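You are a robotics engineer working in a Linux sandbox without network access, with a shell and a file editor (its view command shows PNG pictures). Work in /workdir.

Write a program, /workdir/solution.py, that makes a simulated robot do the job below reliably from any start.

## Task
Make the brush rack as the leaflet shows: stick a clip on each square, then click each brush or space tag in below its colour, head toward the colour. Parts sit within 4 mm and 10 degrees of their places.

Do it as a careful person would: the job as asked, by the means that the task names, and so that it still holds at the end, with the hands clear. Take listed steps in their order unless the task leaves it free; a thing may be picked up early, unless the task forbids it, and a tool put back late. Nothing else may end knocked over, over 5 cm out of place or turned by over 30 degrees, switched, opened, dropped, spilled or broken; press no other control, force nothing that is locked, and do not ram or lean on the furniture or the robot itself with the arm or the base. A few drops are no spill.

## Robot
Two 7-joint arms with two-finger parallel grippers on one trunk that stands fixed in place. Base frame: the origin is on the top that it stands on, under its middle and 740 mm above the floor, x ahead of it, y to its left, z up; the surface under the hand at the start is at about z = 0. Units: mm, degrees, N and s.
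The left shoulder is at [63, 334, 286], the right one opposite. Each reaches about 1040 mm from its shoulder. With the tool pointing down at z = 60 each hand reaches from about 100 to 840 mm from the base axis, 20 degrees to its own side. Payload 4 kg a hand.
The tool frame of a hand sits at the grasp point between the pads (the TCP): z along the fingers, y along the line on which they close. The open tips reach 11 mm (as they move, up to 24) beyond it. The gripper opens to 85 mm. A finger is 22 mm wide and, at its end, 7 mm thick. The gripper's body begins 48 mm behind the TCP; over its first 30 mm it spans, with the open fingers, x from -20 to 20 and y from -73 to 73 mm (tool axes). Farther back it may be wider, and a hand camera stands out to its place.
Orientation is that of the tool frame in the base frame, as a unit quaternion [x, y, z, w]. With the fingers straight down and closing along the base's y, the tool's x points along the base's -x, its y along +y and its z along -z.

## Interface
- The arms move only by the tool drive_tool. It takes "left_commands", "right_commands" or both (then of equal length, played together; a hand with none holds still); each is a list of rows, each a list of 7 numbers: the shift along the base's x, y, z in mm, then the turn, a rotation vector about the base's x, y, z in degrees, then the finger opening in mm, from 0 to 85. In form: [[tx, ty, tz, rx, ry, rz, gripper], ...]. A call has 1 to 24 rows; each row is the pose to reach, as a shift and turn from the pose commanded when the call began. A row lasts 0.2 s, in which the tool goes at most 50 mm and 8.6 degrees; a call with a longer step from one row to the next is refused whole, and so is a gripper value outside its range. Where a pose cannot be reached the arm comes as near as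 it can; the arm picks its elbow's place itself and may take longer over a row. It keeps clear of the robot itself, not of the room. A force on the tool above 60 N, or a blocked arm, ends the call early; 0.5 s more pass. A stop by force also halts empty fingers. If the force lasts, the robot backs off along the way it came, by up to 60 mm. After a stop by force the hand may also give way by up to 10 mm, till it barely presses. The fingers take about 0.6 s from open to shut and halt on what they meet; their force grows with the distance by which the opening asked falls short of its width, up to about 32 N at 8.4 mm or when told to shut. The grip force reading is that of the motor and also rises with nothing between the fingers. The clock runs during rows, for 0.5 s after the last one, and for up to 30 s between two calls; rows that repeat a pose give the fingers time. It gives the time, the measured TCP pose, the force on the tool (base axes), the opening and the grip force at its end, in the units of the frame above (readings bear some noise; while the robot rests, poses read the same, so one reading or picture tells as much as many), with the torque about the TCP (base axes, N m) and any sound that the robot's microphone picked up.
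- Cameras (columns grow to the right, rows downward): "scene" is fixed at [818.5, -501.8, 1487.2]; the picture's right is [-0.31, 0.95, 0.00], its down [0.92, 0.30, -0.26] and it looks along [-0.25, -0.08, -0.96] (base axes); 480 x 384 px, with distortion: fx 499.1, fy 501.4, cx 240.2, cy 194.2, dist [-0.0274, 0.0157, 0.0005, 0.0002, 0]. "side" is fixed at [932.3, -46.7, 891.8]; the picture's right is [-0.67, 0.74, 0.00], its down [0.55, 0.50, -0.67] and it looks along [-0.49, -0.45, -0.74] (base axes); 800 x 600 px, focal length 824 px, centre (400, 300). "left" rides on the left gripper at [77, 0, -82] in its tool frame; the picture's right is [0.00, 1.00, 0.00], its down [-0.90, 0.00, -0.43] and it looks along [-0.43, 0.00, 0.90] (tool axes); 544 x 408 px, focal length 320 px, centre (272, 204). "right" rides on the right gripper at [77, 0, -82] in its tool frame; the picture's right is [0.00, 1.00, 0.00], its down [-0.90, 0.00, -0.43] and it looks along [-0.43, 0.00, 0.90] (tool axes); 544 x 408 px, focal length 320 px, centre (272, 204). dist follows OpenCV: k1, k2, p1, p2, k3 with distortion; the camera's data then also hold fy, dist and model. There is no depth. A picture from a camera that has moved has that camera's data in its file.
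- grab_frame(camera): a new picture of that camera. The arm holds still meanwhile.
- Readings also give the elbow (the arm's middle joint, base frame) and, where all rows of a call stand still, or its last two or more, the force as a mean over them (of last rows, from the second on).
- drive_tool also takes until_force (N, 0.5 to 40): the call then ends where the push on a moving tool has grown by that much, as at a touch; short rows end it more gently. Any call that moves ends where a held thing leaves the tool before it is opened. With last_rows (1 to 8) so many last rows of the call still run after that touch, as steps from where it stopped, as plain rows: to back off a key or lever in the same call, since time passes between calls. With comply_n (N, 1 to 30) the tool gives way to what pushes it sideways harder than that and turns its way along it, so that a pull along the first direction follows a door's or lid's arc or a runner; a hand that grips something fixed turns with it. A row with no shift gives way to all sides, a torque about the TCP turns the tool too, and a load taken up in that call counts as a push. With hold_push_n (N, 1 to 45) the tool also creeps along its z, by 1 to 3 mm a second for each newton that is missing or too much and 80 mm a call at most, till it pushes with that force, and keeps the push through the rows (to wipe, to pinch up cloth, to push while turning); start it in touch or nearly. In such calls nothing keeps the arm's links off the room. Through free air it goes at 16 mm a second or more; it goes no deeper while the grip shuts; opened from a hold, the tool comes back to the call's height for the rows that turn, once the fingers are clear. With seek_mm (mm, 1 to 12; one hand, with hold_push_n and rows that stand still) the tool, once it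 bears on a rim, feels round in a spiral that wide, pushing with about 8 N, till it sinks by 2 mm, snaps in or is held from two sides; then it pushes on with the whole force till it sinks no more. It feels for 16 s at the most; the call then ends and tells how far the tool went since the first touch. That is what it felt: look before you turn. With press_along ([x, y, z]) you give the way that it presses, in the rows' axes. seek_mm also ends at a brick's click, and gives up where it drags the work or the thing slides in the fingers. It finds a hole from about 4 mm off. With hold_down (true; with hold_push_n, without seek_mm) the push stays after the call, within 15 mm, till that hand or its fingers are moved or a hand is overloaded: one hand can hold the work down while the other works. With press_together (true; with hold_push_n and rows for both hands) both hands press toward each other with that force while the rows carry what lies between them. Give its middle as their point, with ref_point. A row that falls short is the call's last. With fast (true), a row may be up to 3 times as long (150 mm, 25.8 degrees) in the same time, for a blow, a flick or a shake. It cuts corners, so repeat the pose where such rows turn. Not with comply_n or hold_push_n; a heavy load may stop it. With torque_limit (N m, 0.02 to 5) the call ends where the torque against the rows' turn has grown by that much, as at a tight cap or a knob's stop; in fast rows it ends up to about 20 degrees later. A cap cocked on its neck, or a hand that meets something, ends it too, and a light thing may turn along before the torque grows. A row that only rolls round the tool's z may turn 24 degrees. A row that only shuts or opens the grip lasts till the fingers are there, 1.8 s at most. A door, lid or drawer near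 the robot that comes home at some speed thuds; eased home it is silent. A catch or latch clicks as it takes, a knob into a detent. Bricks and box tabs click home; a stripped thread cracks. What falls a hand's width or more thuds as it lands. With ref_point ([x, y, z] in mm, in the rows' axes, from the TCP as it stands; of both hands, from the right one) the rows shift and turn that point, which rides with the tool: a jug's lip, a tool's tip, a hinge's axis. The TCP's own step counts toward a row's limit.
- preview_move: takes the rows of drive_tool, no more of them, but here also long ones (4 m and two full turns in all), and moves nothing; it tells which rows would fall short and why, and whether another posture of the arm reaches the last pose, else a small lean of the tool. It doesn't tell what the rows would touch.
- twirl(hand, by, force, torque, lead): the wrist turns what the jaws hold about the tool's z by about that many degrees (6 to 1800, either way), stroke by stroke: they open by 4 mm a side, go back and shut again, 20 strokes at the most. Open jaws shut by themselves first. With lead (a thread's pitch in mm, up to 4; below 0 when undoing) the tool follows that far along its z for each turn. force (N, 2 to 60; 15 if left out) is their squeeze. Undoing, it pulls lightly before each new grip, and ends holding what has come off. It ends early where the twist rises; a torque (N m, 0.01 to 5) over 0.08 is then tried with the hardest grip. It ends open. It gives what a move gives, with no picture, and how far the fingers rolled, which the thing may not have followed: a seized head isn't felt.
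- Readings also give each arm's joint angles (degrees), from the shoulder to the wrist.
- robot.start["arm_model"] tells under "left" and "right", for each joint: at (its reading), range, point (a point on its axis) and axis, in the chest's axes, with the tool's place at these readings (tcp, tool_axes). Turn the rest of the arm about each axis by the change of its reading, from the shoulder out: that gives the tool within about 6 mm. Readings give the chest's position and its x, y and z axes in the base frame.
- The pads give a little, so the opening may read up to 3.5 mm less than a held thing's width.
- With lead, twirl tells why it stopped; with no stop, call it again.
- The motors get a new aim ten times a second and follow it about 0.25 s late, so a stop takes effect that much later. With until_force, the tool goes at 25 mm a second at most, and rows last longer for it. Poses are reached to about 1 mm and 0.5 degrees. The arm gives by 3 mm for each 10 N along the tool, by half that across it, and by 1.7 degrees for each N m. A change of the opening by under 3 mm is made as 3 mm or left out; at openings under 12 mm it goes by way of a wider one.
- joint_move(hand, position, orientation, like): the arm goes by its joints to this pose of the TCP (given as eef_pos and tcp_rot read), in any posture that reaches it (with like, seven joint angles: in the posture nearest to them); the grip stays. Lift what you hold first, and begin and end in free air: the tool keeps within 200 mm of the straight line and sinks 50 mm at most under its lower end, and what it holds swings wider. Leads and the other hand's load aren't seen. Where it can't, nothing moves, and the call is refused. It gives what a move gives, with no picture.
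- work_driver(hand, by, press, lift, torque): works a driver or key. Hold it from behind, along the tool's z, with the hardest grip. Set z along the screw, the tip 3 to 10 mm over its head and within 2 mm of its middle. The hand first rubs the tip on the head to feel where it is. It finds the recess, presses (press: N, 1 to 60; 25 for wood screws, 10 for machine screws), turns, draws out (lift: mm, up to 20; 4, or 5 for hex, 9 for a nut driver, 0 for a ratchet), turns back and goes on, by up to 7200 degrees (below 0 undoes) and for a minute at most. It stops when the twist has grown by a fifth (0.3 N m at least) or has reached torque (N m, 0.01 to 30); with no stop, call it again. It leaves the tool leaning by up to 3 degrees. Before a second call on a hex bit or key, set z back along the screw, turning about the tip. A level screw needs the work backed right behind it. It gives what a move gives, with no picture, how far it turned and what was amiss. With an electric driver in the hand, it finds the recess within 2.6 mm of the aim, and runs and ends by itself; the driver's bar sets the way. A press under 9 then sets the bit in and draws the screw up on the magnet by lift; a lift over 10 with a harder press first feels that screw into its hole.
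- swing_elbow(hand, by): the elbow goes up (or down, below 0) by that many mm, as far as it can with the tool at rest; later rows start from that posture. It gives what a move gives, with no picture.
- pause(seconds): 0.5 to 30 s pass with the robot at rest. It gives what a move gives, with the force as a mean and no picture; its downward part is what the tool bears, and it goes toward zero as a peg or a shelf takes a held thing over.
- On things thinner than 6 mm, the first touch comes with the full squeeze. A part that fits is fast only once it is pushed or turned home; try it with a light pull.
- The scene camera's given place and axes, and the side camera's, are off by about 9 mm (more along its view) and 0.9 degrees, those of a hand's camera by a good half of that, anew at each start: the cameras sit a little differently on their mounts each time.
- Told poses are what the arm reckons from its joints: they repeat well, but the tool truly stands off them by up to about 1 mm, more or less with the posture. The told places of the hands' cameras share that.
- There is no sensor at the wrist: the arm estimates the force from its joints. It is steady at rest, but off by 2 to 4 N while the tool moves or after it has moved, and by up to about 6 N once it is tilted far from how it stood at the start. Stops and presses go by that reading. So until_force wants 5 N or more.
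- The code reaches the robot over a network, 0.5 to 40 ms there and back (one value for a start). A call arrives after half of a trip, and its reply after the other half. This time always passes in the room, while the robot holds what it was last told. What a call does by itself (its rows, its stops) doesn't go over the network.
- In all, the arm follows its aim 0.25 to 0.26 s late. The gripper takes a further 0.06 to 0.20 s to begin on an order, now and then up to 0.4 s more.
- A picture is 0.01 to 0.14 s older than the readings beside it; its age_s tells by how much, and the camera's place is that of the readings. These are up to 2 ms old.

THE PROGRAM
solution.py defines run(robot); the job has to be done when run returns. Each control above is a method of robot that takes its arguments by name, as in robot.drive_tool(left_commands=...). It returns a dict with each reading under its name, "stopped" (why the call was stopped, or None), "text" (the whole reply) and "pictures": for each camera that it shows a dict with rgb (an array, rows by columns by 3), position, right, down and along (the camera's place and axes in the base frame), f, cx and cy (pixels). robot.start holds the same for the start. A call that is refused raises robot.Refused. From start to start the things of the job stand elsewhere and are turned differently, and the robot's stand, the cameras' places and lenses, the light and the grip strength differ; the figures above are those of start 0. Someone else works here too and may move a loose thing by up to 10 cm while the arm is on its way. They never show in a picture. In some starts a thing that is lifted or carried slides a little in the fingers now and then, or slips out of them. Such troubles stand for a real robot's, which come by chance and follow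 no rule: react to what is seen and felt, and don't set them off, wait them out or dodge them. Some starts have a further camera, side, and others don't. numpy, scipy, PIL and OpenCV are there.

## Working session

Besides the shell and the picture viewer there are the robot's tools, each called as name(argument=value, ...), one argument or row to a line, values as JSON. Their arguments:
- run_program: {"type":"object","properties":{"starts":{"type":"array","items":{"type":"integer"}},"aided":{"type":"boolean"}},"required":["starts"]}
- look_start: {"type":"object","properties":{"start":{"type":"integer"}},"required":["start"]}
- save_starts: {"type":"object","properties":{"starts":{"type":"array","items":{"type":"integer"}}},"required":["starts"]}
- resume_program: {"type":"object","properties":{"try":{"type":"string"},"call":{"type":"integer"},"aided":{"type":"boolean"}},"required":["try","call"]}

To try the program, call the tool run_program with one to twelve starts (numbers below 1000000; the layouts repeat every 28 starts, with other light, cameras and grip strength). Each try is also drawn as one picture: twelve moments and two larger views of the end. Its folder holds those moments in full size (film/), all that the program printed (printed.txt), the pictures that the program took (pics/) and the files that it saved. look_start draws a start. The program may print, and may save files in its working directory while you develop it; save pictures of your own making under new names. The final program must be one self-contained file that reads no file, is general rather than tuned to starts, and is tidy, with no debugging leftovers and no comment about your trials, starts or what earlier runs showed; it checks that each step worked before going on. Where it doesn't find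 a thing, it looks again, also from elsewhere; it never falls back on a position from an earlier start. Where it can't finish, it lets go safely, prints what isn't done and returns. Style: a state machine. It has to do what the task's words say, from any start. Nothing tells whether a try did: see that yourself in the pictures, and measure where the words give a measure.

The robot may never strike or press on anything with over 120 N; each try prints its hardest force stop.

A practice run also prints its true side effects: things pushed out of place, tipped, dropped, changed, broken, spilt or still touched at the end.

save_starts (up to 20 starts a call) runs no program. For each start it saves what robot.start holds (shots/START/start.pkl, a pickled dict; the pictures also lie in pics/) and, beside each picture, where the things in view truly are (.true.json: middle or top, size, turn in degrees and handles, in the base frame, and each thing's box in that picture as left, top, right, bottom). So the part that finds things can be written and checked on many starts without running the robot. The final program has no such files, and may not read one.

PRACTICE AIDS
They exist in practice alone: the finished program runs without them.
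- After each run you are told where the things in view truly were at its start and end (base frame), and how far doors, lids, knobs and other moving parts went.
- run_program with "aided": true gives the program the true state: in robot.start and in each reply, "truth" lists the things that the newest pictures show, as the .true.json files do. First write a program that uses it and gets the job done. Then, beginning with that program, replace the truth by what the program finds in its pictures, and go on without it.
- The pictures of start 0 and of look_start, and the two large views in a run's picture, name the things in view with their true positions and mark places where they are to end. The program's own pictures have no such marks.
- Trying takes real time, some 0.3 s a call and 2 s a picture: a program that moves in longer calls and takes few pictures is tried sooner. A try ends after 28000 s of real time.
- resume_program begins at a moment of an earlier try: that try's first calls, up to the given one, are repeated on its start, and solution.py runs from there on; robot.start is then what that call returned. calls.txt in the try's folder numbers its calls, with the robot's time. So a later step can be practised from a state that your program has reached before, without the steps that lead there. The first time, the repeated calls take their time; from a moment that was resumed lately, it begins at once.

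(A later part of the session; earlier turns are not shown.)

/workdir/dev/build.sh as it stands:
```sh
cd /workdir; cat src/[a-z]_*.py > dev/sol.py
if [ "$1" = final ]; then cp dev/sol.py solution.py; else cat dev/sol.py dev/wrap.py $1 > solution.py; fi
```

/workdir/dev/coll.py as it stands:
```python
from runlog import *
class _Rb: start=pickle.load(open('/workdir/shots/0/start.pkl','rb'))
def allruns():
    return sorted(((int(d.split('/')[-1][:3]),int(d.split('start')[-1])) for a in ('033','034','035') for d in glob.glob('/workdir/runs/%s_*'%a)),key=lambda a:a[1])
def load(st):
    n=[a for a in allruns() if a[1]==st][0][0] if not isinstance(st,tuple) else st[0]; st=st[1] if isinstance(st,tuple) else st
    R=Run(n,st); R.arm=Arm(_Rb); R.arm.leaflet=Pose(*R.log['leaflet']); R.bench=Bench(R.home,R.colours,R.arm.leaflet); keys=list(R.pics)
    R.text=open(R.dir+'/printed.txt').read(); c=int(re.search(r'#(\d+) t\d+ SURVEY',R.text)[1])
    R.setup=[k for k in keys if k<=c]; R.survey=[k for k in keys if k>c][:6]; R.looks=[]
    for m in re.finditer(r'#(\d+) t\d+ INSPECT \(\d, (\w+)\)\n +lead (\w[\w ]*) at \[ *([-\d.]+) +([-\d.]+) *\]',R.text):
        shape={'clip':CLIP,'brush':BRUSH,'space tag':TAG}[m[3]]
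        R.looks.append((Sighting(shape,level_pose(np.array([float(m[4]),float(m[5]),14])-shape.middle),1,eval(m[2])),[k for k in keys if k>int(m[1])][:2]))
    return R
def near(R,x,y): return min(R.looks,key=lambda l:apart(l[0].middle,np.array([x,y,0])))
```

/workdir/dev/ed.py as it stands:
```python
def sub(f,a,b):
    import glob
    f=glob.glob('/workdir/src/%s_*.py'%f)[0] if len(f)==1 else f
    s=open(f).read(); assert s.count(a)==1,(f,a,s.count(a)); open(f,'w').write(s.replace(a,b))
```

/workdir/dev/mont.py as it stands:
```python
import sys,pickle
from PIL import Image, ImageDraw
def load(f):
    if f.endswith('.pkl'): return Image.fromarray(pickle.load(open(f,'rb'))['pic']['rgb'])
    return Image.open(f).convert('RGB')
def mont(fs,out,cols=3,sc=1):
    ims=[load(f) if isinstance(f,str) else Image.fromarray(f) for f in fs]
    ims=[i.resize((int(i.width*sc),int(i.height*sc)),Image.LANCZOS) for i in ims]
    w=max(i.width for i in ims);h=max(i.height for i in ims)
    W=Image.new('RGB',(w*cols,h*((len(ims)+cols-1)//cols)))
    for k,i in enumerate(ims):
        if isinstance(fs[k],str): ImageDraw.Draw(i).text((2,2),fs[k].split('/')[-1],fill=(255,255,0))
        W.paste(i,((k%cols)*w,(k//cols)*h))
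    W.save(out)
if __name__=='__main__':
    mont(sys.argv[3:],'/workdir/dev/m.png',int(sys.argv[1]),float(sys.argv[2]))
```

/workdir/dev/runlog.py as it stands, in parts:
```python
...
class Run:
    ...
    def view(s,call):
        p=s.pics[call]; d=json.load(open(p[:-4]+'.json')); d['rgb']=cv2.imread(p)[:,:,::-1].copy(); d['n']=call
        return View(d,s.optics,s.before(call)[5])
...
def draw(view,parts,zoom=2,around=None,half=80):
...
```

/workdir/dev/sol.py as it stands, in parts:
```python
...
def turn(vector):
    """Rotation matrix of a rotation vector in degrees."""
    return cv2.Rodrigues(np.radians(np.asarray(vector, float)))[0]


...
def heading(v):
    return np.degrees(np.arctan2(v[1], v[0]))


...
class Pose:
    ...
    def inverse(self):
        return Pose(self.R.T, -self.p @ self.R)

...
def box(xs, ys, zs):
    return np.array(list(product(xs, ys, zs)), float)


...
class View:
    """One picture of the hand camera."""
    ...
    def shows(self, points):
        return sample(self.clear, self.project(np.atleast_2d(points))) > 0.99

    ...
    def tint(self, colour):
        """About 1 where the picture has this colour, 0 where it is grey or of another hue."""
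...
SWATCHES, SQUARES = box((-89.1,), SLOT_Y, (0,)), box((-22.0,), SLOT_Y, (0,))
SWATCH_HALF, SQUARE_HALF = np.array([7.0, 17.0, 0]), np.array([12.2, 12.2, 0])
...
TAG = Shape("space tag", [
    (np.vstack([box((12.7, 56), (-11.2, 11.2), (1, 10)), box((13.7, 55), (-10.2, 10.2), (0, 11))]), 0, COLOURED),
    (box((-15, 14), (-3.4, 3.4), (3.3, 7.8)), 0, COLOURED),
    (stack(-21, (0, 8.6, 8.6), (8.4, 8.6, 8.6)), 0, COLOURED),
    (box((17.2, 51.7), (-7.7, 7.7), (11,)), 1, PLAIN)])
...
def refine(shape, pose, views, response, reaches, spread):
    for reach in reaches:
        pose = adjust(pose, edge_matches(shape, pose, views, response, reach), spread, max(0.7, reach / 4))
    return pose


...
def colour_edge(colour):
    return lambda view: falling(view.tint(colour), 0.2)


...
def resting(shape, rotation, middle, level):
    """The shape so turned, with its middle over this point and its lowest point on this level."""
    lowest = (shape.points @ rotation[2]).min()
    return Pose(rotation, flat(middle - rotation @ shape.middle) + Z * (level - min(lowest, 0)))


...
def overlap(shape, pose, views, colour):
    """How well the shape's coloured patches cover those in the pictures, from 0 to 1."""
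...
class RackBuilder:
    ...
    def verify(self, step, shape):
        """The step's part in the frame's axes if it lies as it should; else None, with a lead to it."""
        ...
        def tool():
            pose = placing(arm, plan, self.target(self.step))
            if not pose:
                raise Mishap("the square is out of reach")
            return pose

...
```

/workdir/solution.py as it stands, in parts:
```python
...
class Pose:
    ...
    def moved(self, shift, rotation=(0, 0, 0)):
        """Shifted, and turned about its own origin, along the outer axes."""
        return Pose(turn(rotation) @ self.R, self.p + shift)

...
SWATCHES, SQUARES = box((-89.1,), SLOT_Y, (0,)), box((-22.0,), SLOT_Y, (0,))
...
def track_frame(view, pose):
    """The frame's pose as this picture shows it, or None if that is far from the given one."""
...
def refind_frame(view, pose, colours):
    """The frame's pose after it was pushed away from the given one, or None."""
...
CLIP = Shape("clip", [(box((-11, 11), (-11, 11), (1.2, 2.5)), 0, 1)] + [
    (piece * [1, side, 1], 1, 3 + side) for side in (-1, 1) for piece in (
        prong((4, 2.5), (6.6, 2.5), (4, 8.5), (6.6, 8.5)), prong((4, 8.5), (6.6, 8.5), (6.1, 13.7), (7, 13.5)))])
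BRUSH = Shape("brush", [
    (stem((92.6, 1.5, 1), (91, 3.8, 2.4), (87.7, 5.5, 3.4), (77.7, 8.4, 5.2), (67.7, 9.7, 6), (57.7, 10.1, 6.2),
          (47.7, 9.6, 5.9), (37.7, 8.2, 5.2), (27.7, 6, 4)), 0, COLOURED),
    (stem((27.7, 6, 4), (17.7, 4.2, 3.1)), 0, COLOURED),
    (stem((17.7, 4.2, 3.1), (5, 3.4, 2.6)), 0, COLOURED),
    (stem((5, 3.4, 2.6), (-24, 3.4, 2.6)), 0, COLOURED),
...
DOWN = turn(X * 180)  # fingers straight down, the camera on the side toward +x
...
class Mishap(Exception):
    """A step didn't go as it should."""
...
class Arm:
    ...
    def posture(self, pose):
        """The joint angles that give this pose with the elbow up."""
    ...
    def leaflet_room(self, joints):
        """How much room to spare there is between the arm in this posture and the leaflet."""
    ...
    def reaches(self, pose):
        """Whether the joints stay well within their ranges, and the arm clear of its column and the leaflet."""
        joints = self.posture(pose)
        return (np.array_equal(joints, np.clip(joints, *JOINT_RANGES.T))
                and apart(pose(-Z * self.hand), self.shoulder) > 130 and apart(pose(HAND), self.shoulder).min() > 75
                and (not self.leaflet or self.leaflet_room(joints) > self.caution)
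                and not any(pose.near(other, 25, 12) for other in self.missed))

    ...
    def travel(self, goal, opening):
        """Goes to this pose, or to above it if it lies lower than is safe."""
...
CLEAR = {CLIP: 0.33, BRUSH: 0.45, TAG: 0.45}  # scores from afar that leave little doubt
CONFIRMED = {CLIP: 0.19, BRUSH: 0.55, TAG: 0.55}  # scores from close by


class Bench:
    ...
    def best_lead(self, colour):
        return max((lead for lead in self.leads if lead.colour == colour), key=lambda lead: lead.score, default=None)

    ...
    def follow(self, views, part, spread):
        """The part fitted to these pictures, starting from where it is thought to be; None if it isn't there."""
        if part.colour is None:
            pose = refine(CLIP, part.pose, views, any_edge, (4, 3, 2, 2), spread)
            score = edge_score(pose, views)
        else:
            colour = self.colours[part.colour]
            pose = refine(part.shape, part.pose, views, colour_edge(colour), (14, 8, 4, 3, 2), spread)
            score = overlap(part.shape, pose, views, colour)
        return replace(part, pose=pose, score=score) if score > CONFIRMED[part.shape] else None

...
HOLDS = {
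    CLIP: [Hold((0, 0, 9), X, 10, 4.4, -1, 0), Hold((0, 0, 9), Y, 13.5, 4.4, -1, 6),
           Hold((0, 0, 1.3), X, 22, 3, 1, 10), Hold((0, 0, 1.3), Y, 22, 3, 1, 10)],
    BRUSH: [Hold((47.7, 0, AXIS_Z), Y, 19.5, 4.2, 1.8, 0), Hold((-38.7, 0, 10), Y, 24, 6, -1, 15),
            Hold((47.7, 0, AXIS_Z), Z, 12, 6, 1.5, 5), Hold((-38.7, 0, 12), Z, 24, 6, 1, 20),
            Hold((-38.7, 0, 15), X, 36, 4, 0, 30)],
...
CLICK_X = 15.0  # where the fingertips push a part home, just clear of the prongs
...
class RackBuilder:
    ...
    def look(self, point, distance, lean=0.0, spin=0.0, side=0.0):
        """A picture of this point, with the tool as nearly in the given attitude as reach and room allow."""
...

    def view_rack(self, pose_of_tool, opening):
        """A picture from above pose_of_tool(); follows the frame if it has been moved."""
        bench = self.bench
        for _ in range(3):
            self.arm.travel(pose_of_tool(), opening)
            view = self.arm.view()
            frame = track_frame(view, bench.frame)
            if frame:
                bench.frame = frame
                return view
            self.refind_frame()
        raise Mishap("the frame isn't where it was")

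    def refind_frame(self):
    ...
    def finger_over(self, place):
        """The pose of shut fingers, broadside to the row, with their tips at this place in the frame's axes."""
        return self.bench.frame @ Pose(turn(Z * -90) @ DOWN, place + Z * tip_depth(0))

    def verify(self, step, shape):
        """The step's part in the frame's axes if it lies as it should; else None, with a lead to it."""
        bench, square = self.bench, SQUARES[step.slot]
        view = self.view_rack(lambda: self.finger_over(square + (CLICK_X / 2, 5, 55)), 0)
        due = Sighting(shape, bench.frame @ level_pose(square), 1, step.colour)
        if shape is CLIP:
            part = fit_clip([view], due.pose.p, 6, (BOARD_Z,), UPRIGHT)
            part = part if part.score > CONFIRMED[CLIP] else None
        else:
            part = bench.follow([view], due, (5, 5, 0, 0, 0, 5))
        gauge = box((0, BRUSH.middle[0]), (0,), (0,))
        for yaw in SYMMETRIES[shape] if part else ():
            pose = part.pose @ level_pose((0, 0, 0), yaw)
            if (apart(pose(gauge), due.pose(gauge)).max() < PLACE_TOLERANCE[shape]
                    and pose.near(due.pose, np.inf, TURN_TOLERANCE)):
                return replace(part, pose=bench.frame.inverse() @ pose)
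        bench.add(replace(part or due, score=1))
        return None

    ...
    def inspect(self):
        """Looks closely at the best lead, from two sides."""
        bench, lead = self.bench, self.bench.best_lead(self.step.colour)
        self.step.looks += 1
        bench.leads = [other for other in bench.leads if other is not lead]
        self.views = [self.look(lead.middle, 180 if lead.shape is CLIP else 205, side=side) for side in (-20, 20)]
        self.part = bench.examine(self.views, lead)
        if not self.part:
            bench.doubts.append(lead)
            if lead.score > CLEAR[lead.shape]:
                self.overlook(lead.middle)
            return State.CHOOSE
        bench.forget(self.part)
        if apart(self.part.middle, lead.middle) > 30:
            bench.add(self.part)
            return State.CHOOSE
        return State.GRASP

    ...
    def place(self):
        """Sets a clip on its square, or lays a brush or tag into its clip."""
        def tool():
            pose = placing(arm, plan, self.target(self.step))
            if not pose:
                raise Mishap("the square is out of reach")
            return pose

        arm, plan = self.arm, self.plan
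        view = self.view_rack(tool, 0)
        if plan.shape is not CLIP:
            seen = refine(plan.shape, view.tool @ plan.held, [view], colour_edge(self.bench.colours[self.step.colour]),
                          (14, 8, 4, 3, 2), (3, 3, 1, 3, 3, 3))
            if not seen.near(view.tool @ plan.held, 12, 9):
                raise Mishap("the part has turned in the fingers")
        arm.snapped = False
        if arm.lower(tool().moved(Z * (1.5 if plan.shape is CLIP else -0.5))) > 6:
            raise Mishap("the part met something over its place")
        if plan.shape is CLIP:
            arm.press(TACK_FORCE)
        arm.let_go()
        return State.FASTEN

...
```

View /workdir/dev/m.png

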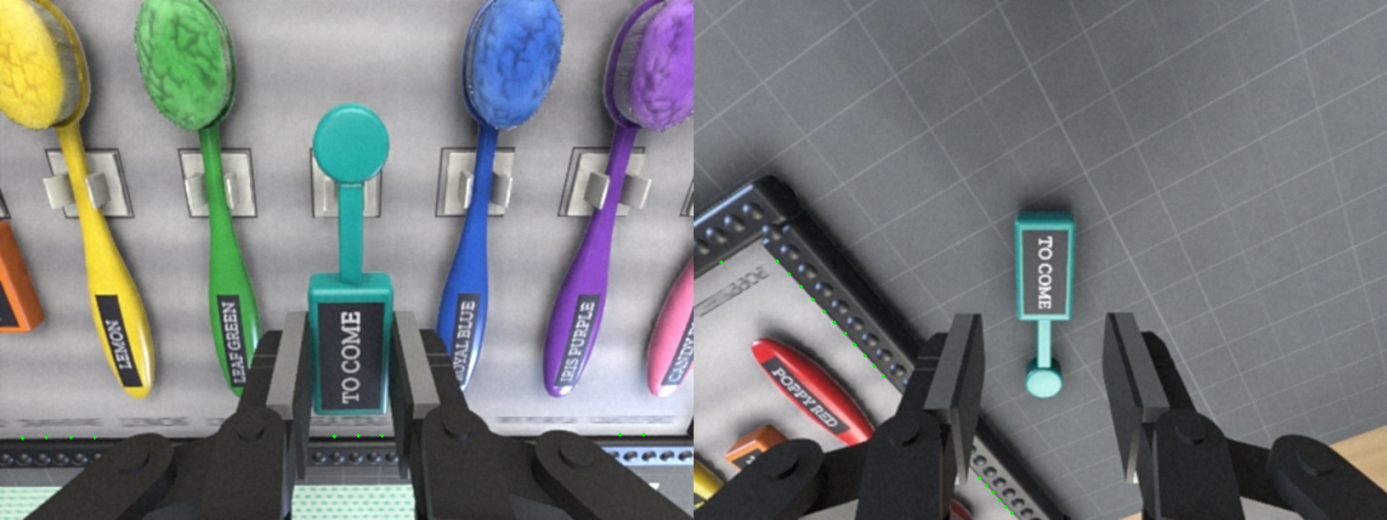

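```bash
cd /workdir/dev; cat > t10.py <<'EOF'
from runlog import *
R=Run(37,1); v=R.view(700); col=R.colours[4]
p=refine(TAG,resting(TAG,turn(Z*-30),np.array([353,-908.9,0]),8),[v],colour_edge(col),(14,8,4,3,2),(3,3,0,0,0,3)); print(p(TAG.middle),heading(p.R@X),overlap(TAG,p,[v],col))
cv2.imwrite('m2.png',np.hstack([draw(v,[(TAG,p)],1),cv2.cvtColor((v.tint(col)*230).astype(np.uint8),cv2.COLOR_GRAY2BGR)]))
sc={}
for d in sorted(glob.glob('/workdir/runs/03[67]_*')):
    R=Run(int(d.split('/')[-1][:3]),d.split('start')[-1]); txt=open(d+'/printed.txt').read(); out=[]
    for m in re.finditer(r'#(\d+) t\d+ PLACE \((\d), (\w+)\)',txt):
        k=min(k for k in R.pics if k>int(m[1])); v=R.view(k)
        if v.tool.p[2]>100: continue
        def cnt(dz):
            pic=dict(v.picture); pic['position']=np.array(pic['position'])+Z*dz; w=View(pic,R.optics,v.opening)
            return int(w.shows(R.frame((SWATCHES[:,None]+box((-1,1),(-1,1),(0,))*(SWATCH_HALF+2)).reshape(-1,3))).sum())
        out.append('%s%s%+d:%d/%d/%d'%('c' if m[3]=='None' else 'b',m[2],round(heading((R.frame.inverse()@v.tool).R@X)/90),cnt(0),cnt(30),cnt(60)))
    if d[-2:] in ('t0','t1','22','t8'): print(d[-11:],' '.join(dict.fromkeys(out)))
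    for m in re.finditer(r'FASTEN \((\d), (\w+)\)\n.*verify.* s ([\d.]+)',txt): sc.setdefault(m[2],[]).append(float(m[3]))
for k in sc: print(k,sorted(sc[k])[:6])
EOF
python t10.py
```

```text
[ 352.99 -908.95   14.  ] -29.56387974071364 0.48164417947913396
036_start22 c0-1:7/10/10 c1-1:11/14/14 c2-1:12/16/16 c3-1:12/16/16 c4-1:13/16/16 c5-1:12/16/16 c6-1:13/14/14 c7-1:10/10/10 b0+2:0/0/0 b2+0:3/9/13 b3+0:5/9/13 b5+2:0/0/2 b6+0:4/10/11 b7+0:3/9/11 b1+0:7/13/15 b4-2:11/12/15
/036_start8 c0-1:6/10/10 c1-1:10/14/14 c2-1:12/16/16 c3-1:12/16/16 c4-1:12/16/16 c5-1:12/16/16 c6-1:12/14/14 c7-1:10/10/10 b0-2:0/0/0 b2+0:4/6/10 b3+0:6/8/11 b5+0:4/9/11 b6+0:5/9/11 b7+0:5/8/11 b1+0:6/8/15 b4+0:8/12/18
/037_start0 c0-1:9/10/14 c1-1:13/14/18 c2-1:14/16/20 c3-1:15/16/20 c4-1:14/16/20 c5-1:14/16/18 c6-1:14/14/14 c7-1:10/10/10 b0+0:5/11/15 b2+0:6/13/17 b3+0:6/12/20 b5+0:4/11/18 b6+0:5/11/16 b7+0:5/11/14 b1-2:8/9/10 b4+0:11/16/24
/037_start1 c0-1:8/10/12 c1-1:12/14/16 c2-1:14/16/18 c3-1:14/16/18 c4-1:14/16/18 c5-1:14/16/17 c6-1:14/14/14 c7-1:10/10/10 b0+2:0/0/0 b2+0:7/7/14 b3+0:7/10/16 b5+0:5/7/14 b6+0:5/7/12 b7+0:6/8/12 b1+0:8/10/17 b4+2:0/12/12 b4+2:0/0/12 b4-2:0/4/12 b4-2:0/6/12 b4+2:0/6/12 b4+2:0/10/12 b4-2:0/8/12
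None [0.35, 0.36, 0.36, 0.36, 0.38, 0.39]
0 [0.82, 0.83, 0.83, 0.83, 0.83, 0.84]
2 [0.81, 0.83, 0.83, 0.84, 0.84, 0.84]
3 [0.79, 0.8, 0.81, 0.81, 0.81, 0.81]
5 [0.82, 0.83, 0.84, 0.85, 0.85, 0.85]
6 [0.8, 0.82, 0.83, 0.83, 0.83, 0.83]
7 [0.79, 0.81, 0.82, 0.82, 0.83, 0.84]
1 [0.79, 0.82, 0.83, 0.83, 0.83, 0.84]
4 [0.71, 0.74, 0.74, 0.74, 0.75, 0.76]
```

View /workdir/dev/m2.png

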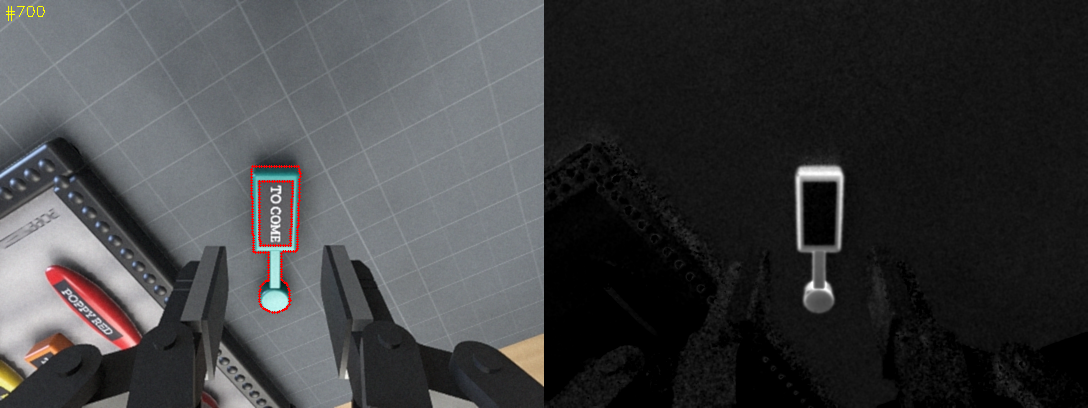

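```bash
cd /workdir/dev; cat > p4.py <<'EOF'
from ed import sub
sub('g','''    def view_rack(self, pose_of_tool, opening):
        """A picture from above pose_of_tool(); follows the frame if it has been moved."""
        bench = self.bench
        for _ in range(3):
            self.arm.travel(pose_of_tool(), opening)
            view = self.arm.view()
            frame = track_frame(view, bench.frame)
            if frame:
                bench.frame = frame
                return view
            self.refind_frame()
        raise Mishap("the frame isn't where it was")
''','''    def view_rack(self, pose_of_tool, refound=False):
        """A picture from pose_of_tool() with the fingers shut; follows the frame if it has been moved."""
        bench = self.bench
        self.arm.travel(pose_of_tool(), 0)
        view = self.arm.view()
        frame = track_frame(view, bench.frame)
        if not frame and not refound:
            self.refind_frame()
            return self.view_rack(pose_of_tool, refound=True)
        bench.frame = frame or bench.frame
        return view
''')
sub('g','self.finger_over(square + (CLICK_X / 2, 5, 55)), 0)','self.finger_over(square + (CLICK_X / 2, 5, 55)))')
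sub('g','''        view = self.view_rack(tool, 0)
''','''        toward_colours = self.bench.frame.R @ ((0, 0, 0) if plan.shape is CLIP else (-25, 0, 65))
        view = self.view_rack(lambda: tool().moved(toward_colours))
''')
sub('g','''                raise Mishap("the part has turned in the fingers")
''','''                raise Mishap("the part has turned in the fingers")
            arm.travel(tool(), 0)
''')
sub('e','''CONFIRMED = {CLIP: 0.19, BRUSH: 0.55, TAG: 0.55}  # scores from close by
''','''CONFIRMED = {CLIP: 0.19, BRUSH: 0.55, TAG: 0.55}  # scores from close by
STILL_THERE = {CLIP: 0.17, BRUSH: 0.4, TAG: 0.3}  # scores of a known part, which may catch the light
''')
sub('e','if score > CONFIRMED[part.shape] else None','if score > STILL_THERE[part.shape] else None')
sub('g','''        """Looks closely at the best lead, from two sides."""
        bench, lead = self.bench, self.bench.best_lead(self.step.colour)
        self.step.looks += 1
''','''        """Looks closely at the best lead from two sides, at another slant each time."""
        bench, lead = self.bench, self.bench.best_lead(self.step.colour)
        distance, lean = 180 if lead.shape is CLIP else 205, (0, -10, 10)[self.step.looks % 3]
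        self.step.looks += 1
''')
sub('g','self.look(lead.middle, 180 if lead.shape is CLIP else 205, side=side)','self.look(lead.middle, distance, lean, side=side)')
EOF
python p4.py; sh build.sh dev/e_stress.py; grep -c INJECTED ../solution.py; cat > t11.py <<'EOF'
from coll import *
# are the shifted viewing poses and the places within reach in every layout?
for a in allruns():
    R=load(a); arm=R.arm; out=[]
    for shape in (CLIP,BRUSH,TAG):
        for flip in (0,180):
            for slot in range(8):
                h=HOLDS[shape][0]; t=R.home@Pose(turn(Z*(flip+(90 if shape is CLIP else 0)))@DOWN,SQUARES[slot]+h.point+Z*22)
                ok=[arm.reaches(p) for p in (t,t.moved(Z*40),t.moved(R.home.R@(-25,0,65)) if shape is not CLIP else t)]
                if not all(ok): out.append('%s%d/%d:%s(%.0f,%s)'%(shape.name[0],slot,flip,''.join('ny'[int(o)] for o in ok),arm.leaflet_room(arm.posture(t.moved(R.home.R@(-25,0,65)))),arm.posture(t.moved(R.home.R@(-25,0,65)))[[3,5,6]].round()))
    print(a[1],len(out),' '.join(out[:6]))
EOF
python t11.py | cut -c1-260
```

```text
1
0 0 
1 0 
2 0 
3 0 
4 4 b6/180:nnn(53,[ 114.   39. -164.]) b7/180:nnn(54,[ 116.   39. -171.]) s6/180:nnn(54,[ 116.   38. -163.]) s7/180:nnn(54,[ 118.   37. -170.])
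5 0 
6 0 
7 0 
8 4 b6/180:nnn(52,[ 114.   39. -164.]) b7/180:nnn(53,[ 116.   39. -170.]) s6/180:nnn(53,[ 116.   38. -163.]) s7/180:nnn(53,[ 118.   37. -170.])
9 0 
10 0 
11 0 
12 0 
13 0 
14 0 
15 0 
16 0 
17 0 
18 0 
19 0 
20 0 
21 0 
22 0 
23 0 
26 0 
27 0 
```

run_program(
  starts=[10,11,12,13,15,16],
  aided=true,
)

```text
start 10: the program ran to its end; ended at 3055 s after 1372 calls; force stops 0; side effects: none; picture: runs/038_start10/film.png
truly, at the start (base frame, mm): beaded brush frame middle [330.0, -655.0, 15.0], turned 90.0 degrees; adhesive brush clip middle [487.0, -916.0, 15.0], turned 4.0 degrees; adhesive brush clip middle [519.0, -1044.0, 15.0], turned -18.0 degrees; adhesive brush clip middle [479.0, -639.0, 15.0], turned -1.0 degrees; adhesive brush clip middle [422.0, -904.0, 15.0], turned 50.0 degrees; adhesive brush clip middle [506.0, -850.0, 15.0], turned 7.0 degrees; adhesive brush clip middle [481.0, -395.0, 15.0], turned 7.0 degrees; adhesive brush clip middle [511.0, -487.0, 15.0], turned 77.0 degrees; adhesive brush clip middle [557.0, -628.0, 11.0], turned -18.0 degrees; ink brush middle [312.0, -286.0, 20.0], turned 87.0 degrees; space tag middle [518.0, -303.0, 14.0], turned 166.0 degrees; ink brush middle [281.0, -915.0, 20.0], turned 109.0 degrees; ink brush middle [331.0, -412.0, 20.0], turned -78.0 degrees; space tag middle [494.0, -978.0, 14.0], turned 52.0 degrees; ink brush middle [304.0, -1024.0, 20.0], turned 93.0 degrees; ink brush middle [319.0, -332.0, 20.0], turned -86.0 degrees
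truly, at the end (base frame, mm): beaded brush frame middle [329.0, -656.0, 15.0], turned 90.0 degrees; adhesive brush clip middle [300.0, -630.0, 24.0], turned 89.0 degrees; adhesive brush clip middle [308.0, -664.0, 24.0], turned -90.0 degrees; adhesive brush clip middle [479.0, -639.0, 15.0], turned -1.0 degrees; adhesive brush clip middle [307.0, -543.0, 24.0], turned 91.0 degrees; adhesive brush clip middle [307.0, -589.0, 24.0], turned -89.0 degrees; adhesive brush clip middle [468.0, -455.0, 17.0], turned 29.0 degrees; adhesive brush clip middle [346.0, -586.0, 24.0], turned -23.0 degrees; adhesive brush clip middle [416.0, -510.0, 25.0], turned -11.0 degrees; ink brush middle [312.0, -286.0, 20.0], turned 87.0 degrees; space tag middle [518.0, -303.0, 14.0], turned 166.0 degrees; ink brush middle [281.0, -915.0, 20.0], turned 109.0 degrees; ink brush middle [331.0, -410.0, 20.0], turned -80.0 degrees; space tag middle [494.0, -978.0, 14.0], turned 52.0 degrees; ink brush middle [415.0, -363.0, 20.0], turned 172.0 degrees; ink brush middle [325.0, -543.0, 29.0], turned 90.0 degrees

start 11: the program ran to its end; ended at 3300 s after 1806 calls; force stops 0; side effects: none; picture: runs/038_start11/film.png
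truly, at the start (base frame, mm): beaded brush frame middle [332.0, -650.0, 15.0], turned 90.0 degrees; adhesive brush clip middle [528.0, -923.0, 15.0], turned 33.0 degrees; adhesive brush clip middle [551.0, -785.0, 13.0], turned -28.0 degrees; adhesive brush clip middle [544.0, -643.0, 15.0], turned 101.0 degrees; adhesive brush clip middle [502.0, -565.0, 15.0], turned 2.0 degrees; adhesive brush clip middle [539.0, -507.0, 15.0], turned -161.0 degrees; adhesive brush clip middle [560.0, -704.0, 7.0], turned -25.0 degrees; adhesive brush clip middle [495.0, -258.0, 15.0], turned -76.0 degrees; adhesive brush clip middle [427.0, -302.0, 15.0], turned -151.0 degrees; ink brush middle [315.0, -281.0, 20.0], turned 87.0 degrees; space tag middle [520.0, -383.0, 14.0], turned 118.0 degrees; ink brush middle [483.0, -1035.0, 20.0], turned -120.0 degrees; ink brush middle [310.0, -401.0, 20.0], turned 88.0 degrees; space tag middle [317.0, -953.0, 14.0], turned 84.0 degrees; ink brush middle [277.0, -1091.0, 16.0], turned 30.0 degrees; ink brush middle [305.0, -339.0, 20.0], turned 92.0 degrees
truly, at the end (base frame, mm): beaded brush frame middle [334.0, -654.0, 15.0], turned 90.0 degrees; adhesive brush clip middle [339.0, -671.0, 24.0], turned -76.0 degrees; adhesive brush clip middle [298.0, -643.0, 24.0], turned -88.0 degrees; adhesive brush clip middle [423.0, -393.0, 15.0], turned 105.0 degrees; adhesive brush clip middle [503.0, -567.0, 15.0], turned 2.0 degrees; adhesive brush clip middle [280.0, -667.0, 24.0], turned 80.0 degrees; adhesive brush clip middle [313.0, -676.0, 24.0], turned -92.0 degrees; adhesive brush clip middle [370.0, -566.0, 24.0], turned -88.0 degrees; adhesive brush clip middle [318.0, -622.0, 24.0], turned -122.0 degrees; ink brush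 middle [316.0, -283.0, 20.0], turned 87.0 degrees; space tag middle [521.0, -385.0, 14.0], turned 118.0 degrees; ink brush middle [331.0, -743.0, 27.0], turned -11.0 degrees; ink brush middle [393.0, -338.0, 14.0], turned -18.0 degrees; space tag middle [319.0, -956.0, 14.0], turned 84.0 degrees; ink brush middle [278.0, -1093.0, 16.0], turned 30.0 degrees; ink brush middle [306.0, -341.0, 20.0], turned 92.0 degrees

start 12: the program ran to its end; ended at 2428 s after 1270 calls; force stops 0; side effects: none; picture: runs/038_start12/film.png
truly, at the start (base frame, mm): beaded brush frame middle [332.0, -650.0, 15.0], turned 90.0 degrees; adhesive brush clip middle [560.0, -730.0, 11.0], turned 138.0 degrees; adhesive brush clip middle [554.0, -806.0, 12.0], turned 109.0 degrees; adhesive brush clip middle [505.0, -798.0, 15.0], turned 137.0 degrees; adhesive brush clip middle [532.0, -430.0, 15.0], turned 27.0 degrees; adhesive brush clip middle [342.0, -887.0, 15.0], turned -129.0 degrees; adhesive brush clip middle [471.0, -415.0, 15.0], turned -116.0 degrees; adhesive brush clip middle [561.0, -476.0, 10.0], turned 121.0 degrees; adhesive brush clip middle [394.0, -365.0, 15.0], turned -13.0 degrees; ink brush middle [235.0, -262.0, 18.0], turned 111.0 degrees; space tag middle [478.0, -296.0, 14.0], turned -109.0 degrees; ink brush middle [529.0, -920.0, 20.0], turned -177.0 degrees; ink brush middle [338.0, -411.0, 20.0], turned -95.0 degrees; space tag middle [345.0, -1027.0, 14.0], turned -72.0 degrees; ink brush middle [200.0, -1038.0, 16.0], turned -14.0 degrees; ink brush middle [292.0, -338.0, 20.0], turned 92.0 degrees
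truly, at the end (base frame, mm): beaded brush frame middle [332.0, -651.0, 15.0], turned 90.0 degrees; adhesive brush clip middle [561.0, -730.0, 11.0], turned 138.0 degrees; adhesive brush clip middle [299.0, -588.0, 24.0], turned 108.0 degrees; adhesive brush clip middle [310.0, -545.0, 24.0], turned 89.0 degrees; adhesive brush clip middle [310.0, -628.0, 24.0], turned -90.0 degrees; adhesive brush clip middle [315.0, -723.0, 24.0], turned -102.0 degrees; adhesive brush clip middle [310.0, -673.0, 24.0], turned 90.0 degrees; adhesive brush clip middle [562.0, -476.0, 7.0], turned 120.0 degrees; adhesive brush clip middle [310.0, -512.0, 24.0], turned 42.0 degrees; ink brush middle [234.0, -262.0, 18.0], turned 111.0 degrees; space tag middle [478.0, -296.0, 14.0], turned -109.0 degrees; ink brush middle [529.0, -921.0, 20.0], turned -177.0 degrees; ink brush middle [327.0, -673.0, 29.0], turned 89.0 degrees; space tag middle [268.0, -938.0, 14.0], turned -174.0 degrees; ink brush middle [199.0, -1038.0, 16.0], turned -12.0 degrees; ink brush middle [437.0, -327.0, 18.0], turned 179.0 degrees

start 13: the program ran to its end; ended at 2272 s after 1126 calls; force stops 0; side effects: none; picture: runs/038_start13/film.png
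truly, at the start (base frame, mm): beaded brush frame middle [332.0, -650.0, 15.0], turned 90.0 degrees; adhesive brush clip middle [440.0, -1072.0, 15.0], turned -147.0 degrees; adhesive brush clip middle [485.0, -1045.0, 15.0], turned 60.0 degrees; adhesive brush clip middle [538.0, -481.0, 15.0], turned -169.0 degrees; adhesive brush clip middle [484.0, -587.0, 15.0], turned -83.0 degrees; adhesive brush clip middle [542.0, -840.0, 15.0], turned -48.0 degrees; adhesive brush clip middle [274.0, -374.0, 15.0], turned 48.0 degrees; adhesive brush clip middle [529.0, -565.0, 15.0], turned -54.0 degrees; adhesive brush clip middle [475.0, -293.0, 15.0], turned 46.0 degrees; ink brush middle [315.0, -281.0, 20.0], turned 87.0 degrees; space tag middle [438.0, -351.0, 14.0], turned 86.0 degrees; ink brush middle [315.0, -961.0, 20.0], turned 88.0 degrees; ink brush middle [368.0, -238.0, 20.0], turned -92.0 degrees; space tag middle [507.0, -962.0, 14.0], turned 128.0 degrees; ink brush middle [323.0, -1081.0, 17.0], turned 121.0 degrees; ink brush middle [194.0, -336.0, 12.0], turned 179.0 degrees
truly, at the end (base frame, mm): beaded brush frame middle [330.0, -651.0, 15.0], turned 91.0 degrees; adhesive brush clip middle [341.0, -560.0, 24.0], turned 128.0 degrees; adhesive brush clip middle [309.0, -764.0, 24.0], turned -89.0 degrees; adhesive brush clip middle [309.0, -719.0, 24.0], turned 90.0 degrees; adhesive brush clip middle [383.0, -400.0, 15.0], turned -90.0 degrees; adhesive brush clip middle [308.0, -674.0, 24.0], turned -90.0 degrees; adhesive brush clip middle [315.0, -622.0, 24.0], turned -63.0 degrees; adhesive brush clip middle [408.0, -575.0, 24.0], turned -1.0 degrees; adhesive brush clip middle [365.0, -643.0, 24.0], turned -51.0 degrees; ink brush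 middle [315.0, -281.0, 20.0], turned 87.0 degrees; space tag middle [322.0, -763.0, 23.0], turned 92.0 degrees; ink brush middle [327.0, -719.0, 29.0], turned 90.0 degrees; ink brush middle [325.0, -674.0, 29.0], turned 90.0 degrees; space tag middle [508.0, -962.0, 14.0], turned 128.0 degrees; ink brush middle [324.0, -1081.0, 17.0], turned 120.0 degrees; ink brush middle [194.0, -336.0, 12.0], turned 179.0 degrees

start 15: the program ran to its end; ended at 2695 s after 1296 calls; force stops 0; side effects: none; picture: runs/038_start15/film.png
truly, at the start (base frame, mm): beaded brush frame middle [328.0, -648.0, 15.0], turned 91.0 degrees; adhesive brush clip middle [513.0, -755.0, 15.0], turned -152.0 degrees; adhesive brush clip middle [556.0, -641.0, 10.0], turned 116.0 degrees; adhesive brush clip middle [476.0, -673.0, 15.0], turned 29.0 degrees; adhesive brush clip middle [477.0, -539.0, 15.0], turned -148.0 degrees; adhesive brush clip middle [415.0, -909.0, 15.0], turned -89.0 degrees; adhesive brush clip middle [511.0, -454.0, 15.0], turned -118.0 degrees; adhesive brush clip middle [553.0, -833.0, 12.0], turned 128.0 degrees; adhesive brush clip middle [495.0, -618.0, 15.0], turned -54.0 degrees; ink brush middle [397.0, -229.0, 19.0], turned 179.0 degrees; space tag middle [504.0, -361.0, 14.0], turned -73.0 degrees; ink brush middle [365.0, -953.0, 20.0], turned -94.0 degrees; ink brush middle [301.0, -399.0, 20.0], turned 89.0 degrees; space tag middle [517.0, -900.0, 14.0], turned -99.0 degrees; ink brush middle [332.0, -1066.0, 19.0], turned 52.0 degrees; ink brush middle [272.0, -269.0, 20.0], turned 125.0 degrees
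truly, at the end (base frame, mm): beaded brush frame middle [328.0, -649.0, 15.0], turned 91.0 degrees; adhesive brush clip middle [513.0, -756.0, 15.0], turned -152.0 degrees; adhesive brush clip middle [309.0, -761.0, 24.0], turned -89.0 degrees; adhesive brush clip middle [308.0, -717.0, 24.0], turned -89.0 degrees; adhesive brush clip middle [307.0, -626.0, 25.0], turned 90.0 degrees; adhesive brush clip middle [340.0, -826.0, 25.0], turned -11.0 degrees; adhesive brush clip middle [329.0, -631.0, 24.0], turned 99.0 degrees; adhesive brush clip middle [305.0, -669.0, 24.0], turned 104.0 degrees; adhesive brush clip middle [495.0, -618.0, 15.0], turned -54.0 degrees; ink brush middle [397.0, -229.0, 19.0], turned 179.0 degrees; space tag middle [453.0, -366.0, 14.0], turned -2.0 degrees; ink brush middle [325.0, -717.0, 29.0], turned 91.0 degrees; ink brush middle [322.0, -665.0, 29.0], turned 103.0 degrees; space tag middle [365.0, -678.0, 23.0], turned 115.0 degrees; ink brush middle [332.0, -1066.0, 19.0], turned 52.0 degrees; ink brush middle [272.0, -269.0, 20.0], turned 125.0 degrees

start 16: the program ran to its end; ended at 2558 s after 1249 calls; force stops 0; side effects: none; picture: runs/038_start16/film.png
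truly, at the start (base frame, mm): beaded brush frame middle [326.0, -661.0, 15.0], turned 89.0 degrees; adhesive brush clip middle [546.0, -644.0, 13.0], turned 106.0 degrees; adhesive brush clip middle [479.0, -913.0, 15.0], turned -79.0 degrees; adhesive brush clip middle [539.0, -574.0, 15.0], turned 135.0 degrees; adhesive brush clip middle [536.0, -427.0, 15.0], turned -144.0 degrees; adhesive brush clip middle [411.0, -928.0, 15.0], turned -170.0 degrees; adhesive brush clip middle [416.0, -364.0, 15.0], turned -138.0 degrees; adhesive brush clip middle [362.0, -287.0, 15.0], turned -138.0 degrees; adhesive brush clip middle [495.0, -422.0, 15.0], turned 30.0 degrees; ink brush middle [433.0, -259.0, 20.0], turned -176.0 degrees; space tag middle [531.0, -369.0, 14.0], turned 88.0 degrees; ink brush middle [204.0, -1032.0, 19.0], turned -156.0 degrees; ink brush middle [307.0, -411.0, 20.0], turned 87.0 degrees; space tag middle [498.0, -1023.0, 14.0], turned -82.0 degrees; ink brush middle [344.0, -1082.0, 18.0], turned -128.0 degrees; ink brush middle [244.0, -302.0, 20.0], turned -64.0 degrees
truly, at the end (base frame, mm): beaded brush frame middle [327.0, -661.0, 15.0], turned 89.0 degrees; adhesive brush clip middle [547.0, -644.0, 12.0], turned 103.0 degrees; adhesive brush clip middle [304.0, -682.0, 24.0], turned 89.0 degrees; adhesive brush clip middle [441.0, -402.0, 15.0], turned 150.0 degrees; adhesive brush clip middle [362.0, -522.0, 24.0], turned 90.0 degrees; adhesive brush clip middle [306.0, -593.0, 24.0], turned 89.0 degrees; adhesive brush clip middle [335.0, -582.0, 24.0], turned 129.0 degrees; adhesive brush clip middle [307.0, -550.0, 24.0], turned 88.0 degrees; adhesive brush clip middle [313.0, -626.0, 24.0], turned -80.0 degrees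; ink brush middle [431.0, -201.0, 16.0], turned -174.0 degrees; space tag middle [531.0, -369.0, 14.0], turned 88.0 degrees; ink brush middle [204.0, -1032.0, 19.0], turned -155.0 degrees; ink brush middle [322.0, -684.0, 29.0], turned 85.0 degrees; space tag middle [498.0, -1023.0, 14.0], turned -82.0 degrees; ink brush middle [391.0, -372.0, 20.0], turned -165.0 degrees; ink brush middle [244.0, -302.0, 20.0], turned -64.0 degrees
```

```bash
cd /workdir; cat runs/038_*/printed.txt | grep -E "^[a-z_]+, " | sed -E 's/of square [0-9]//; s/ at \[.*//' | sort | uniq -c | sort -rn; sed -n '5,50p' runs/038_start13/printed.txt | cut -c1-220
```

```text
    105 place, the clip : the part met something over its place
     33 set_aside, the brush or tag : the arm didn't get where it was sent
     23 grasp, the brush or tag : the fingers didn't close on the part as they should
     17 place, the clip : INJECTED drop lean 0
     17 place, the brush or tag : INJECTED drop lean 0
     11 place, the brush or tag : INJECTED drop lean 30
     10 fasten, the brush or tag : the fingers didn't meet the part where it was seen
      8 place, the brush or tag : the part met something over its place
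      7 grasp, the brush or tag : the fingers met something on their way down
      6 place, the clip : INJECTED drop lean 30
      5 place, the clip : the part slipped out of the fingers
      5 grasp, the clip : the fingers met something on their way down
      5 fasten, the brush or tag : the part doesn't lie in its place
      4 set_aside, the clip : the part slipped out of the fingers
      4 set_aside, the brush or tag : the part slipped out of the fingers
      4 place, the brush or tag : the part has turned in the fingers
      4 grasp, the brush or tag : the part isn't where it was
      3 grasp, the clip : the part slipped out of the fingers
      3 fasten, the brush or tag : the part didn't click in
      2 place, the brush or tag : the part slipped out of the fingers
      2 place, the brush or tag : INJECTED drop lean 70
      1 grasp, the clip : the part isn't where it was
      1 grasp, the clip : the fingers didn't close on the part as they should
      1 grasp, the brush or tag : the part slipped out of the fingers
      1 grasp, the brush or tag : the fingers can't get at the part
#28 t60 INSPECT (1, None)
     lead clip at [ 475.1 -293.2] head 136 tilt 0 z 8.0 s 0.69 -> clip at [ 475.3 -293.6] head -44 tilt 0 z 8.0 s 0.49 | true clip [475.0, -293.0, 15.0] yaw 46.0 tilt 0
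#32 t68 GRASP (1, None)
     hold 0 direct [  5.  38.   0. 112.   0.  30.  41.] room 148 lean 0 askew [0. 0.] w 9.9 pred [ 475.  -294.    64.8] 0 | true clip [475.0, -293.0, 67.0] yaw 46.0 tilt 0
#38 t79 PLACE (1, None)
place, the clip of square 2: INJECTED drop lean 0 at [28.4  1.8]
#43 t86 RECOVER (1, None)
#46 t90 INSPECT (1, None)
     lead clip at [  484.6 -1046.5] head 150 tilt 0 z 8.0 s 0.69 -> clip at [  484.8 -1045. ] head 150 tilt 0 z 8.0 s 0.49 | true clip [485.0, -1045.0, 15.0] yaw 60.0 tilt 0
#51 t100 GRASP (1, None)
     hold 1 rough [-64.  77.   0.  24. -16.  59.  40.] room 75 lean 25 askew [-0. -0.] w 14.5 pred [  485.1 -1045.2    64.8] 0 | true clip [486.0, -1045.0, 66.0] yaw 60.0 tilt 0
#57 t112 SET_ASIDE (1, None)
#64 t130 INSPECT (1, None)
     lead clip at [ 392.8 -400.7] head 90 tilt 0 z 8.0 s 1.00 -> clip at [ 392.9 -400.9] head 90 tilt 0 z 8.0 s 0.48 | true clip [393.0, -400.0, 15.0] yaw 0.0 tilt 0
#69 t142 GRASP (1, None)
     hold 0 direct [-12.  33.   0. 126.   0.  21.  12.] room 137 lean 0 askew [-0. -0.] w 9.9 pred [ 392.6 -400.9   64.8] 0 | true clip [392.0, -401.0, 66.0] yaw 0.0 tilt 0
#76 t153 PLACE (1, None)
#85 t166 FASTEN (1, None)
     #88 verify [ 0.1 -0.4  0. ] head -0.7 tilt 0.0 s 0.48
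     #103 verify [ 0.1 -0.8  0. ] head 0.1 tilt 0.0 s 0.48
#103 t180 INSPECT (2, None)
     lead clip at [  439.5 -1073.4] head 123 tilt 0 z 8.0 s 0.67 -> clip at [  439.8 -1072.4] head 123 tilt 0 z 8.0 s 0.47 | true clip [440.0, -1072.0, 15.0] yaw -147.0 tilt 0
#108 t189 GRASP (2, None)
     hold 1 rough [-64.  73.   0.  34.  -4.  48.   9.] room 80 lean 25 askew [-0.  0.] w 14.5 pred [  439.9 -1072.5    64.8] 0 | true clip [440.0, -1072.0, 66.0] yaw -147.0 tilt 0
#114 t201 SET_ASIDE (2, None)
#120 t217 INSPECT (2, None)
     lead clip at [ 392.8 -400.7] head 90 tilt 0 z 8.0 s 1.00 -> clip at [ 392.6 -400.1] head 90 tilt 0 z 8.0 s 0.49 | true clip [392.0, -400.0, 15.0] yaw 180.0 tilt 0
#126 t230 GRASP (2, None)
     hold 0 direct [-12.  33.   0. 126.   0.  21.  12.] room 137 lean 0 askew [ 0. -0.] w 9.9 pred [ 392.4 -400.1   64.8] 0 | true clip [392.0, -400.0, 66.0] yaw 180.0 tilt 0
#133 t243 PLACE (2, None)
place, the clip of square 3: INJECTED drop lean 0 at [11.6 91.3]
#137 t249 RECOVER (2, None)
#140 t252 INSPECT (2, None)
     lead clip at [ 538.2 -481.7] head 100 tilt 0 z 8.0 s 0.67 -> clip at [ 538.1 -481.4] head 101 tilt 0 z 8.0 s 0.48 | true clip [538.0, -481.0, 15.0] yaw -169.0 tilt 0
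#144 t259 GRASP (2, None)
     hold 0 direct [-18.  45.   0.  94.   0.  41.  28.] room 134 lean 0 askew [-0. -0.] w 9.9 pred [ 537.8 -481.4   64.8] 0 | true clip [538.0, -481.0, 66.0] yaw -169.0 tilt 0
#151 t270 PLACE (2, None)
#159 t283 FASTEN (2, None)
     #162 verify [ 0.3 -0.2  0. ] head -0.1 tilt 0.0 s 0.48
     #176 verify [ 0.4 -0.2  0. ] head -0.5 tilt 0.0 s 0.50
#176 t297 INSPECT (3, None)
     lead clip at [ 273.6 -374.5] head 138 tilt 0 z 8.0 s 0.65 -> clip at [ 274.  -374.6] head -42 tilt 0 z 8.0 s 0.47 | true clip [274.0, -374.0, 15.0] yaw 48.0 tilt 0
#183 t311 GRASP (3, None)
     hold 0 rough [ -1.  29.   0. 143.  28.  16.  22.] room 142 lean 10 askew [-0.  0.] w 9.9 pred [ 274.1 -374.5   64.8] 0 | true clip [274.0, -374.0, 66.0] yaw 48.0 tilt 0
#190 t325 SET_ASIDE (3, None)
     #192 ["stopped in row 16 (right hand): the force on the tool changed by as much as was asked; the commanded pose now lies on the row's line, as far along as the tool got"] F [-0.6, -0.3, 3.7] w 9.9 [382.2, -401.8, 3
```

```bash
cd /workdir; grep -c "didn't get where" runs/038_*/printed.txt; grep -c "didn't close" runs/038_*/printed.txt; for f in runs/038_*/printed.txt; do grep -m1 -B7 -A6 "didn't get where" $f | cut -c1-420; done | head -40
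```

```text
runs/038_start10/printed.txt:0
runs/038_start11/printed.txt:0
runs/038_start12/printed.txt:23
runs/038_start13/printed.txt:0
runs/038_start15/printed.txt:10
runs/038_start16/printed.txt:0
runs/038_start10/printed.txt:2
runs/038_start11/printed.txt:0
runs/038_start12/printed.txt:5
runs/038_start13/printed.txt:1
runs/038_start15/printed.txt:15
runs/038_start16/printed.txt:1
#1039 t1998 SET_ASIDE (4, 4)
#1045 t2011 INSPECT (4, 4)
     lead space tag at [ 281.8 -920.3] head -60 tilt 125 z 34.0 s 1.00 -> space tag at [ 271.3 -925.8] head -49 tilt 158 z 19.8 s 0.69 | true tag [272.0, -925.0, 14.0] yaw -139.0 tilt 180
#1051 t2019 GRASP (4, 4)
     hold 0 rough [ -70.   62.    0.   55.   -0.   63. -159.] room 19 lean 0 askew [ -0.  -21.9] w 21.9 pred [ 271.4 -925.8   65.6] 179 | true tag [271.0, -926.0, 65.0] yaw -139.0 tilt 180
#1057 t2042 SET_ASIDE (4, 4)
     #1058 REFUSED joint_move it found no way there; nothing moved {'hand': 'right', 'position': [295.43933871045226, -945.7521691625418, 112.30900425827807], 'like': [-57.283305323135906, 66.3392959373443, 0.0, 36.10237057772297, 25.861475640411445, 87.61172265743637, -0.19980800132201593], 'orientation': [0.8651632287200068, -0.44154208114539584, -0.18104387393406854, 0.15413076902264172]}
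set_aside, the brush or tag of square 5: the arm didn't get where it was sent
#1058 t2042 RECOVER (4, 4)
#1058 t2042 SET_ASIDE (4, 4)
     #1059 REFUSED joint_move it found no way there; nothing moved {'hand': 'right', 'position': [272.0133661514403, -929.1114650090458, 112.30900425827807], 'like': [-58.2052086766097, 61.12687919029181, 0.0, 47.81179135990624, 26.309741581596057, 81.38549022745806, -2.2675068253907593], 'orientation': [0.8651632287200068, -0.44154208114539584, -0.18104387393406854, 0.15413076902264172]}
set_aside, the brush or tag of square 5: the arm didn't get where it was sent
#1059 t2042 RECOVER (4, 4)
#1059 t2042 SET_ASIDE (4, 4)
#612 t1137 SET_ASIDE (3, 3)
#619 t1151 INSPECT (3, 3)
     lead brush at [ 312.9 -928.5] head -45 tilt 35 z 24.6 s 1.00 -> brush at [ 307.5 -936.6] head -45 tilt 96 z 19.2 s 0.84 | true brush [304.0, -941.0, 18.0] yaw -59.0 tilt 90
#625 t1159 GRASP (3, 3)
     hold 2 rough [ -69.   69.    0.   38.   -5.   75. -155.] room 20 lean 5 askew [0.  1.1] w 10.4 pred [ 307.5 -936.7   71.4] 95 | true brush [303.0, -941.0, 72.0] yaw -59.0 tilt 90
#631 t1186 SET_ASIDE (3, 3)
     #632 REFUSED joint_move it found no way there; nothing moved {'hand': 'right', 'position': [335.95177807591404, -948.3510556264582, 124.21137755249453], 'like': [-53.85787334352239, 69.47846832259233, 0.0, 27.3670615991672, 27.298644768156915, 92.10945781367371, 1.385993315749482], 'orientation': [0.8732989675597157, -0.4195269562254212, -0.1765309879274363, 0.17373214026406145]}
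set_aside, the brush or tag of square 4: the arm didn't get where it was sent
#632 t1186 RECOVER (3, 3)
#632 t1186 SET_ASIDE (3, 3)
     #633 REFUSED joint_move it found no way there; nothing moved {'hand': 'right', 'position': [293.26059760652754, -929.7694327086936, 124.21137755249453], 'like': [-55.879818867471606, 60.7174363639817, 0.0, 47.01814787752492, 27.914262194094885, 81.5404656077129, -1.9069496046003906], 'orientation': [0.8732989675597157, -0.4195269562254212, -0.1765309879274363, 0.17373214026406145]}
set_aside, the brush or tag of square 4: the arm didn't get where it was sent
#633 t1186 RECOVER (3, 3)
#633 t1186 SET_ASIDE (3, 3)
```

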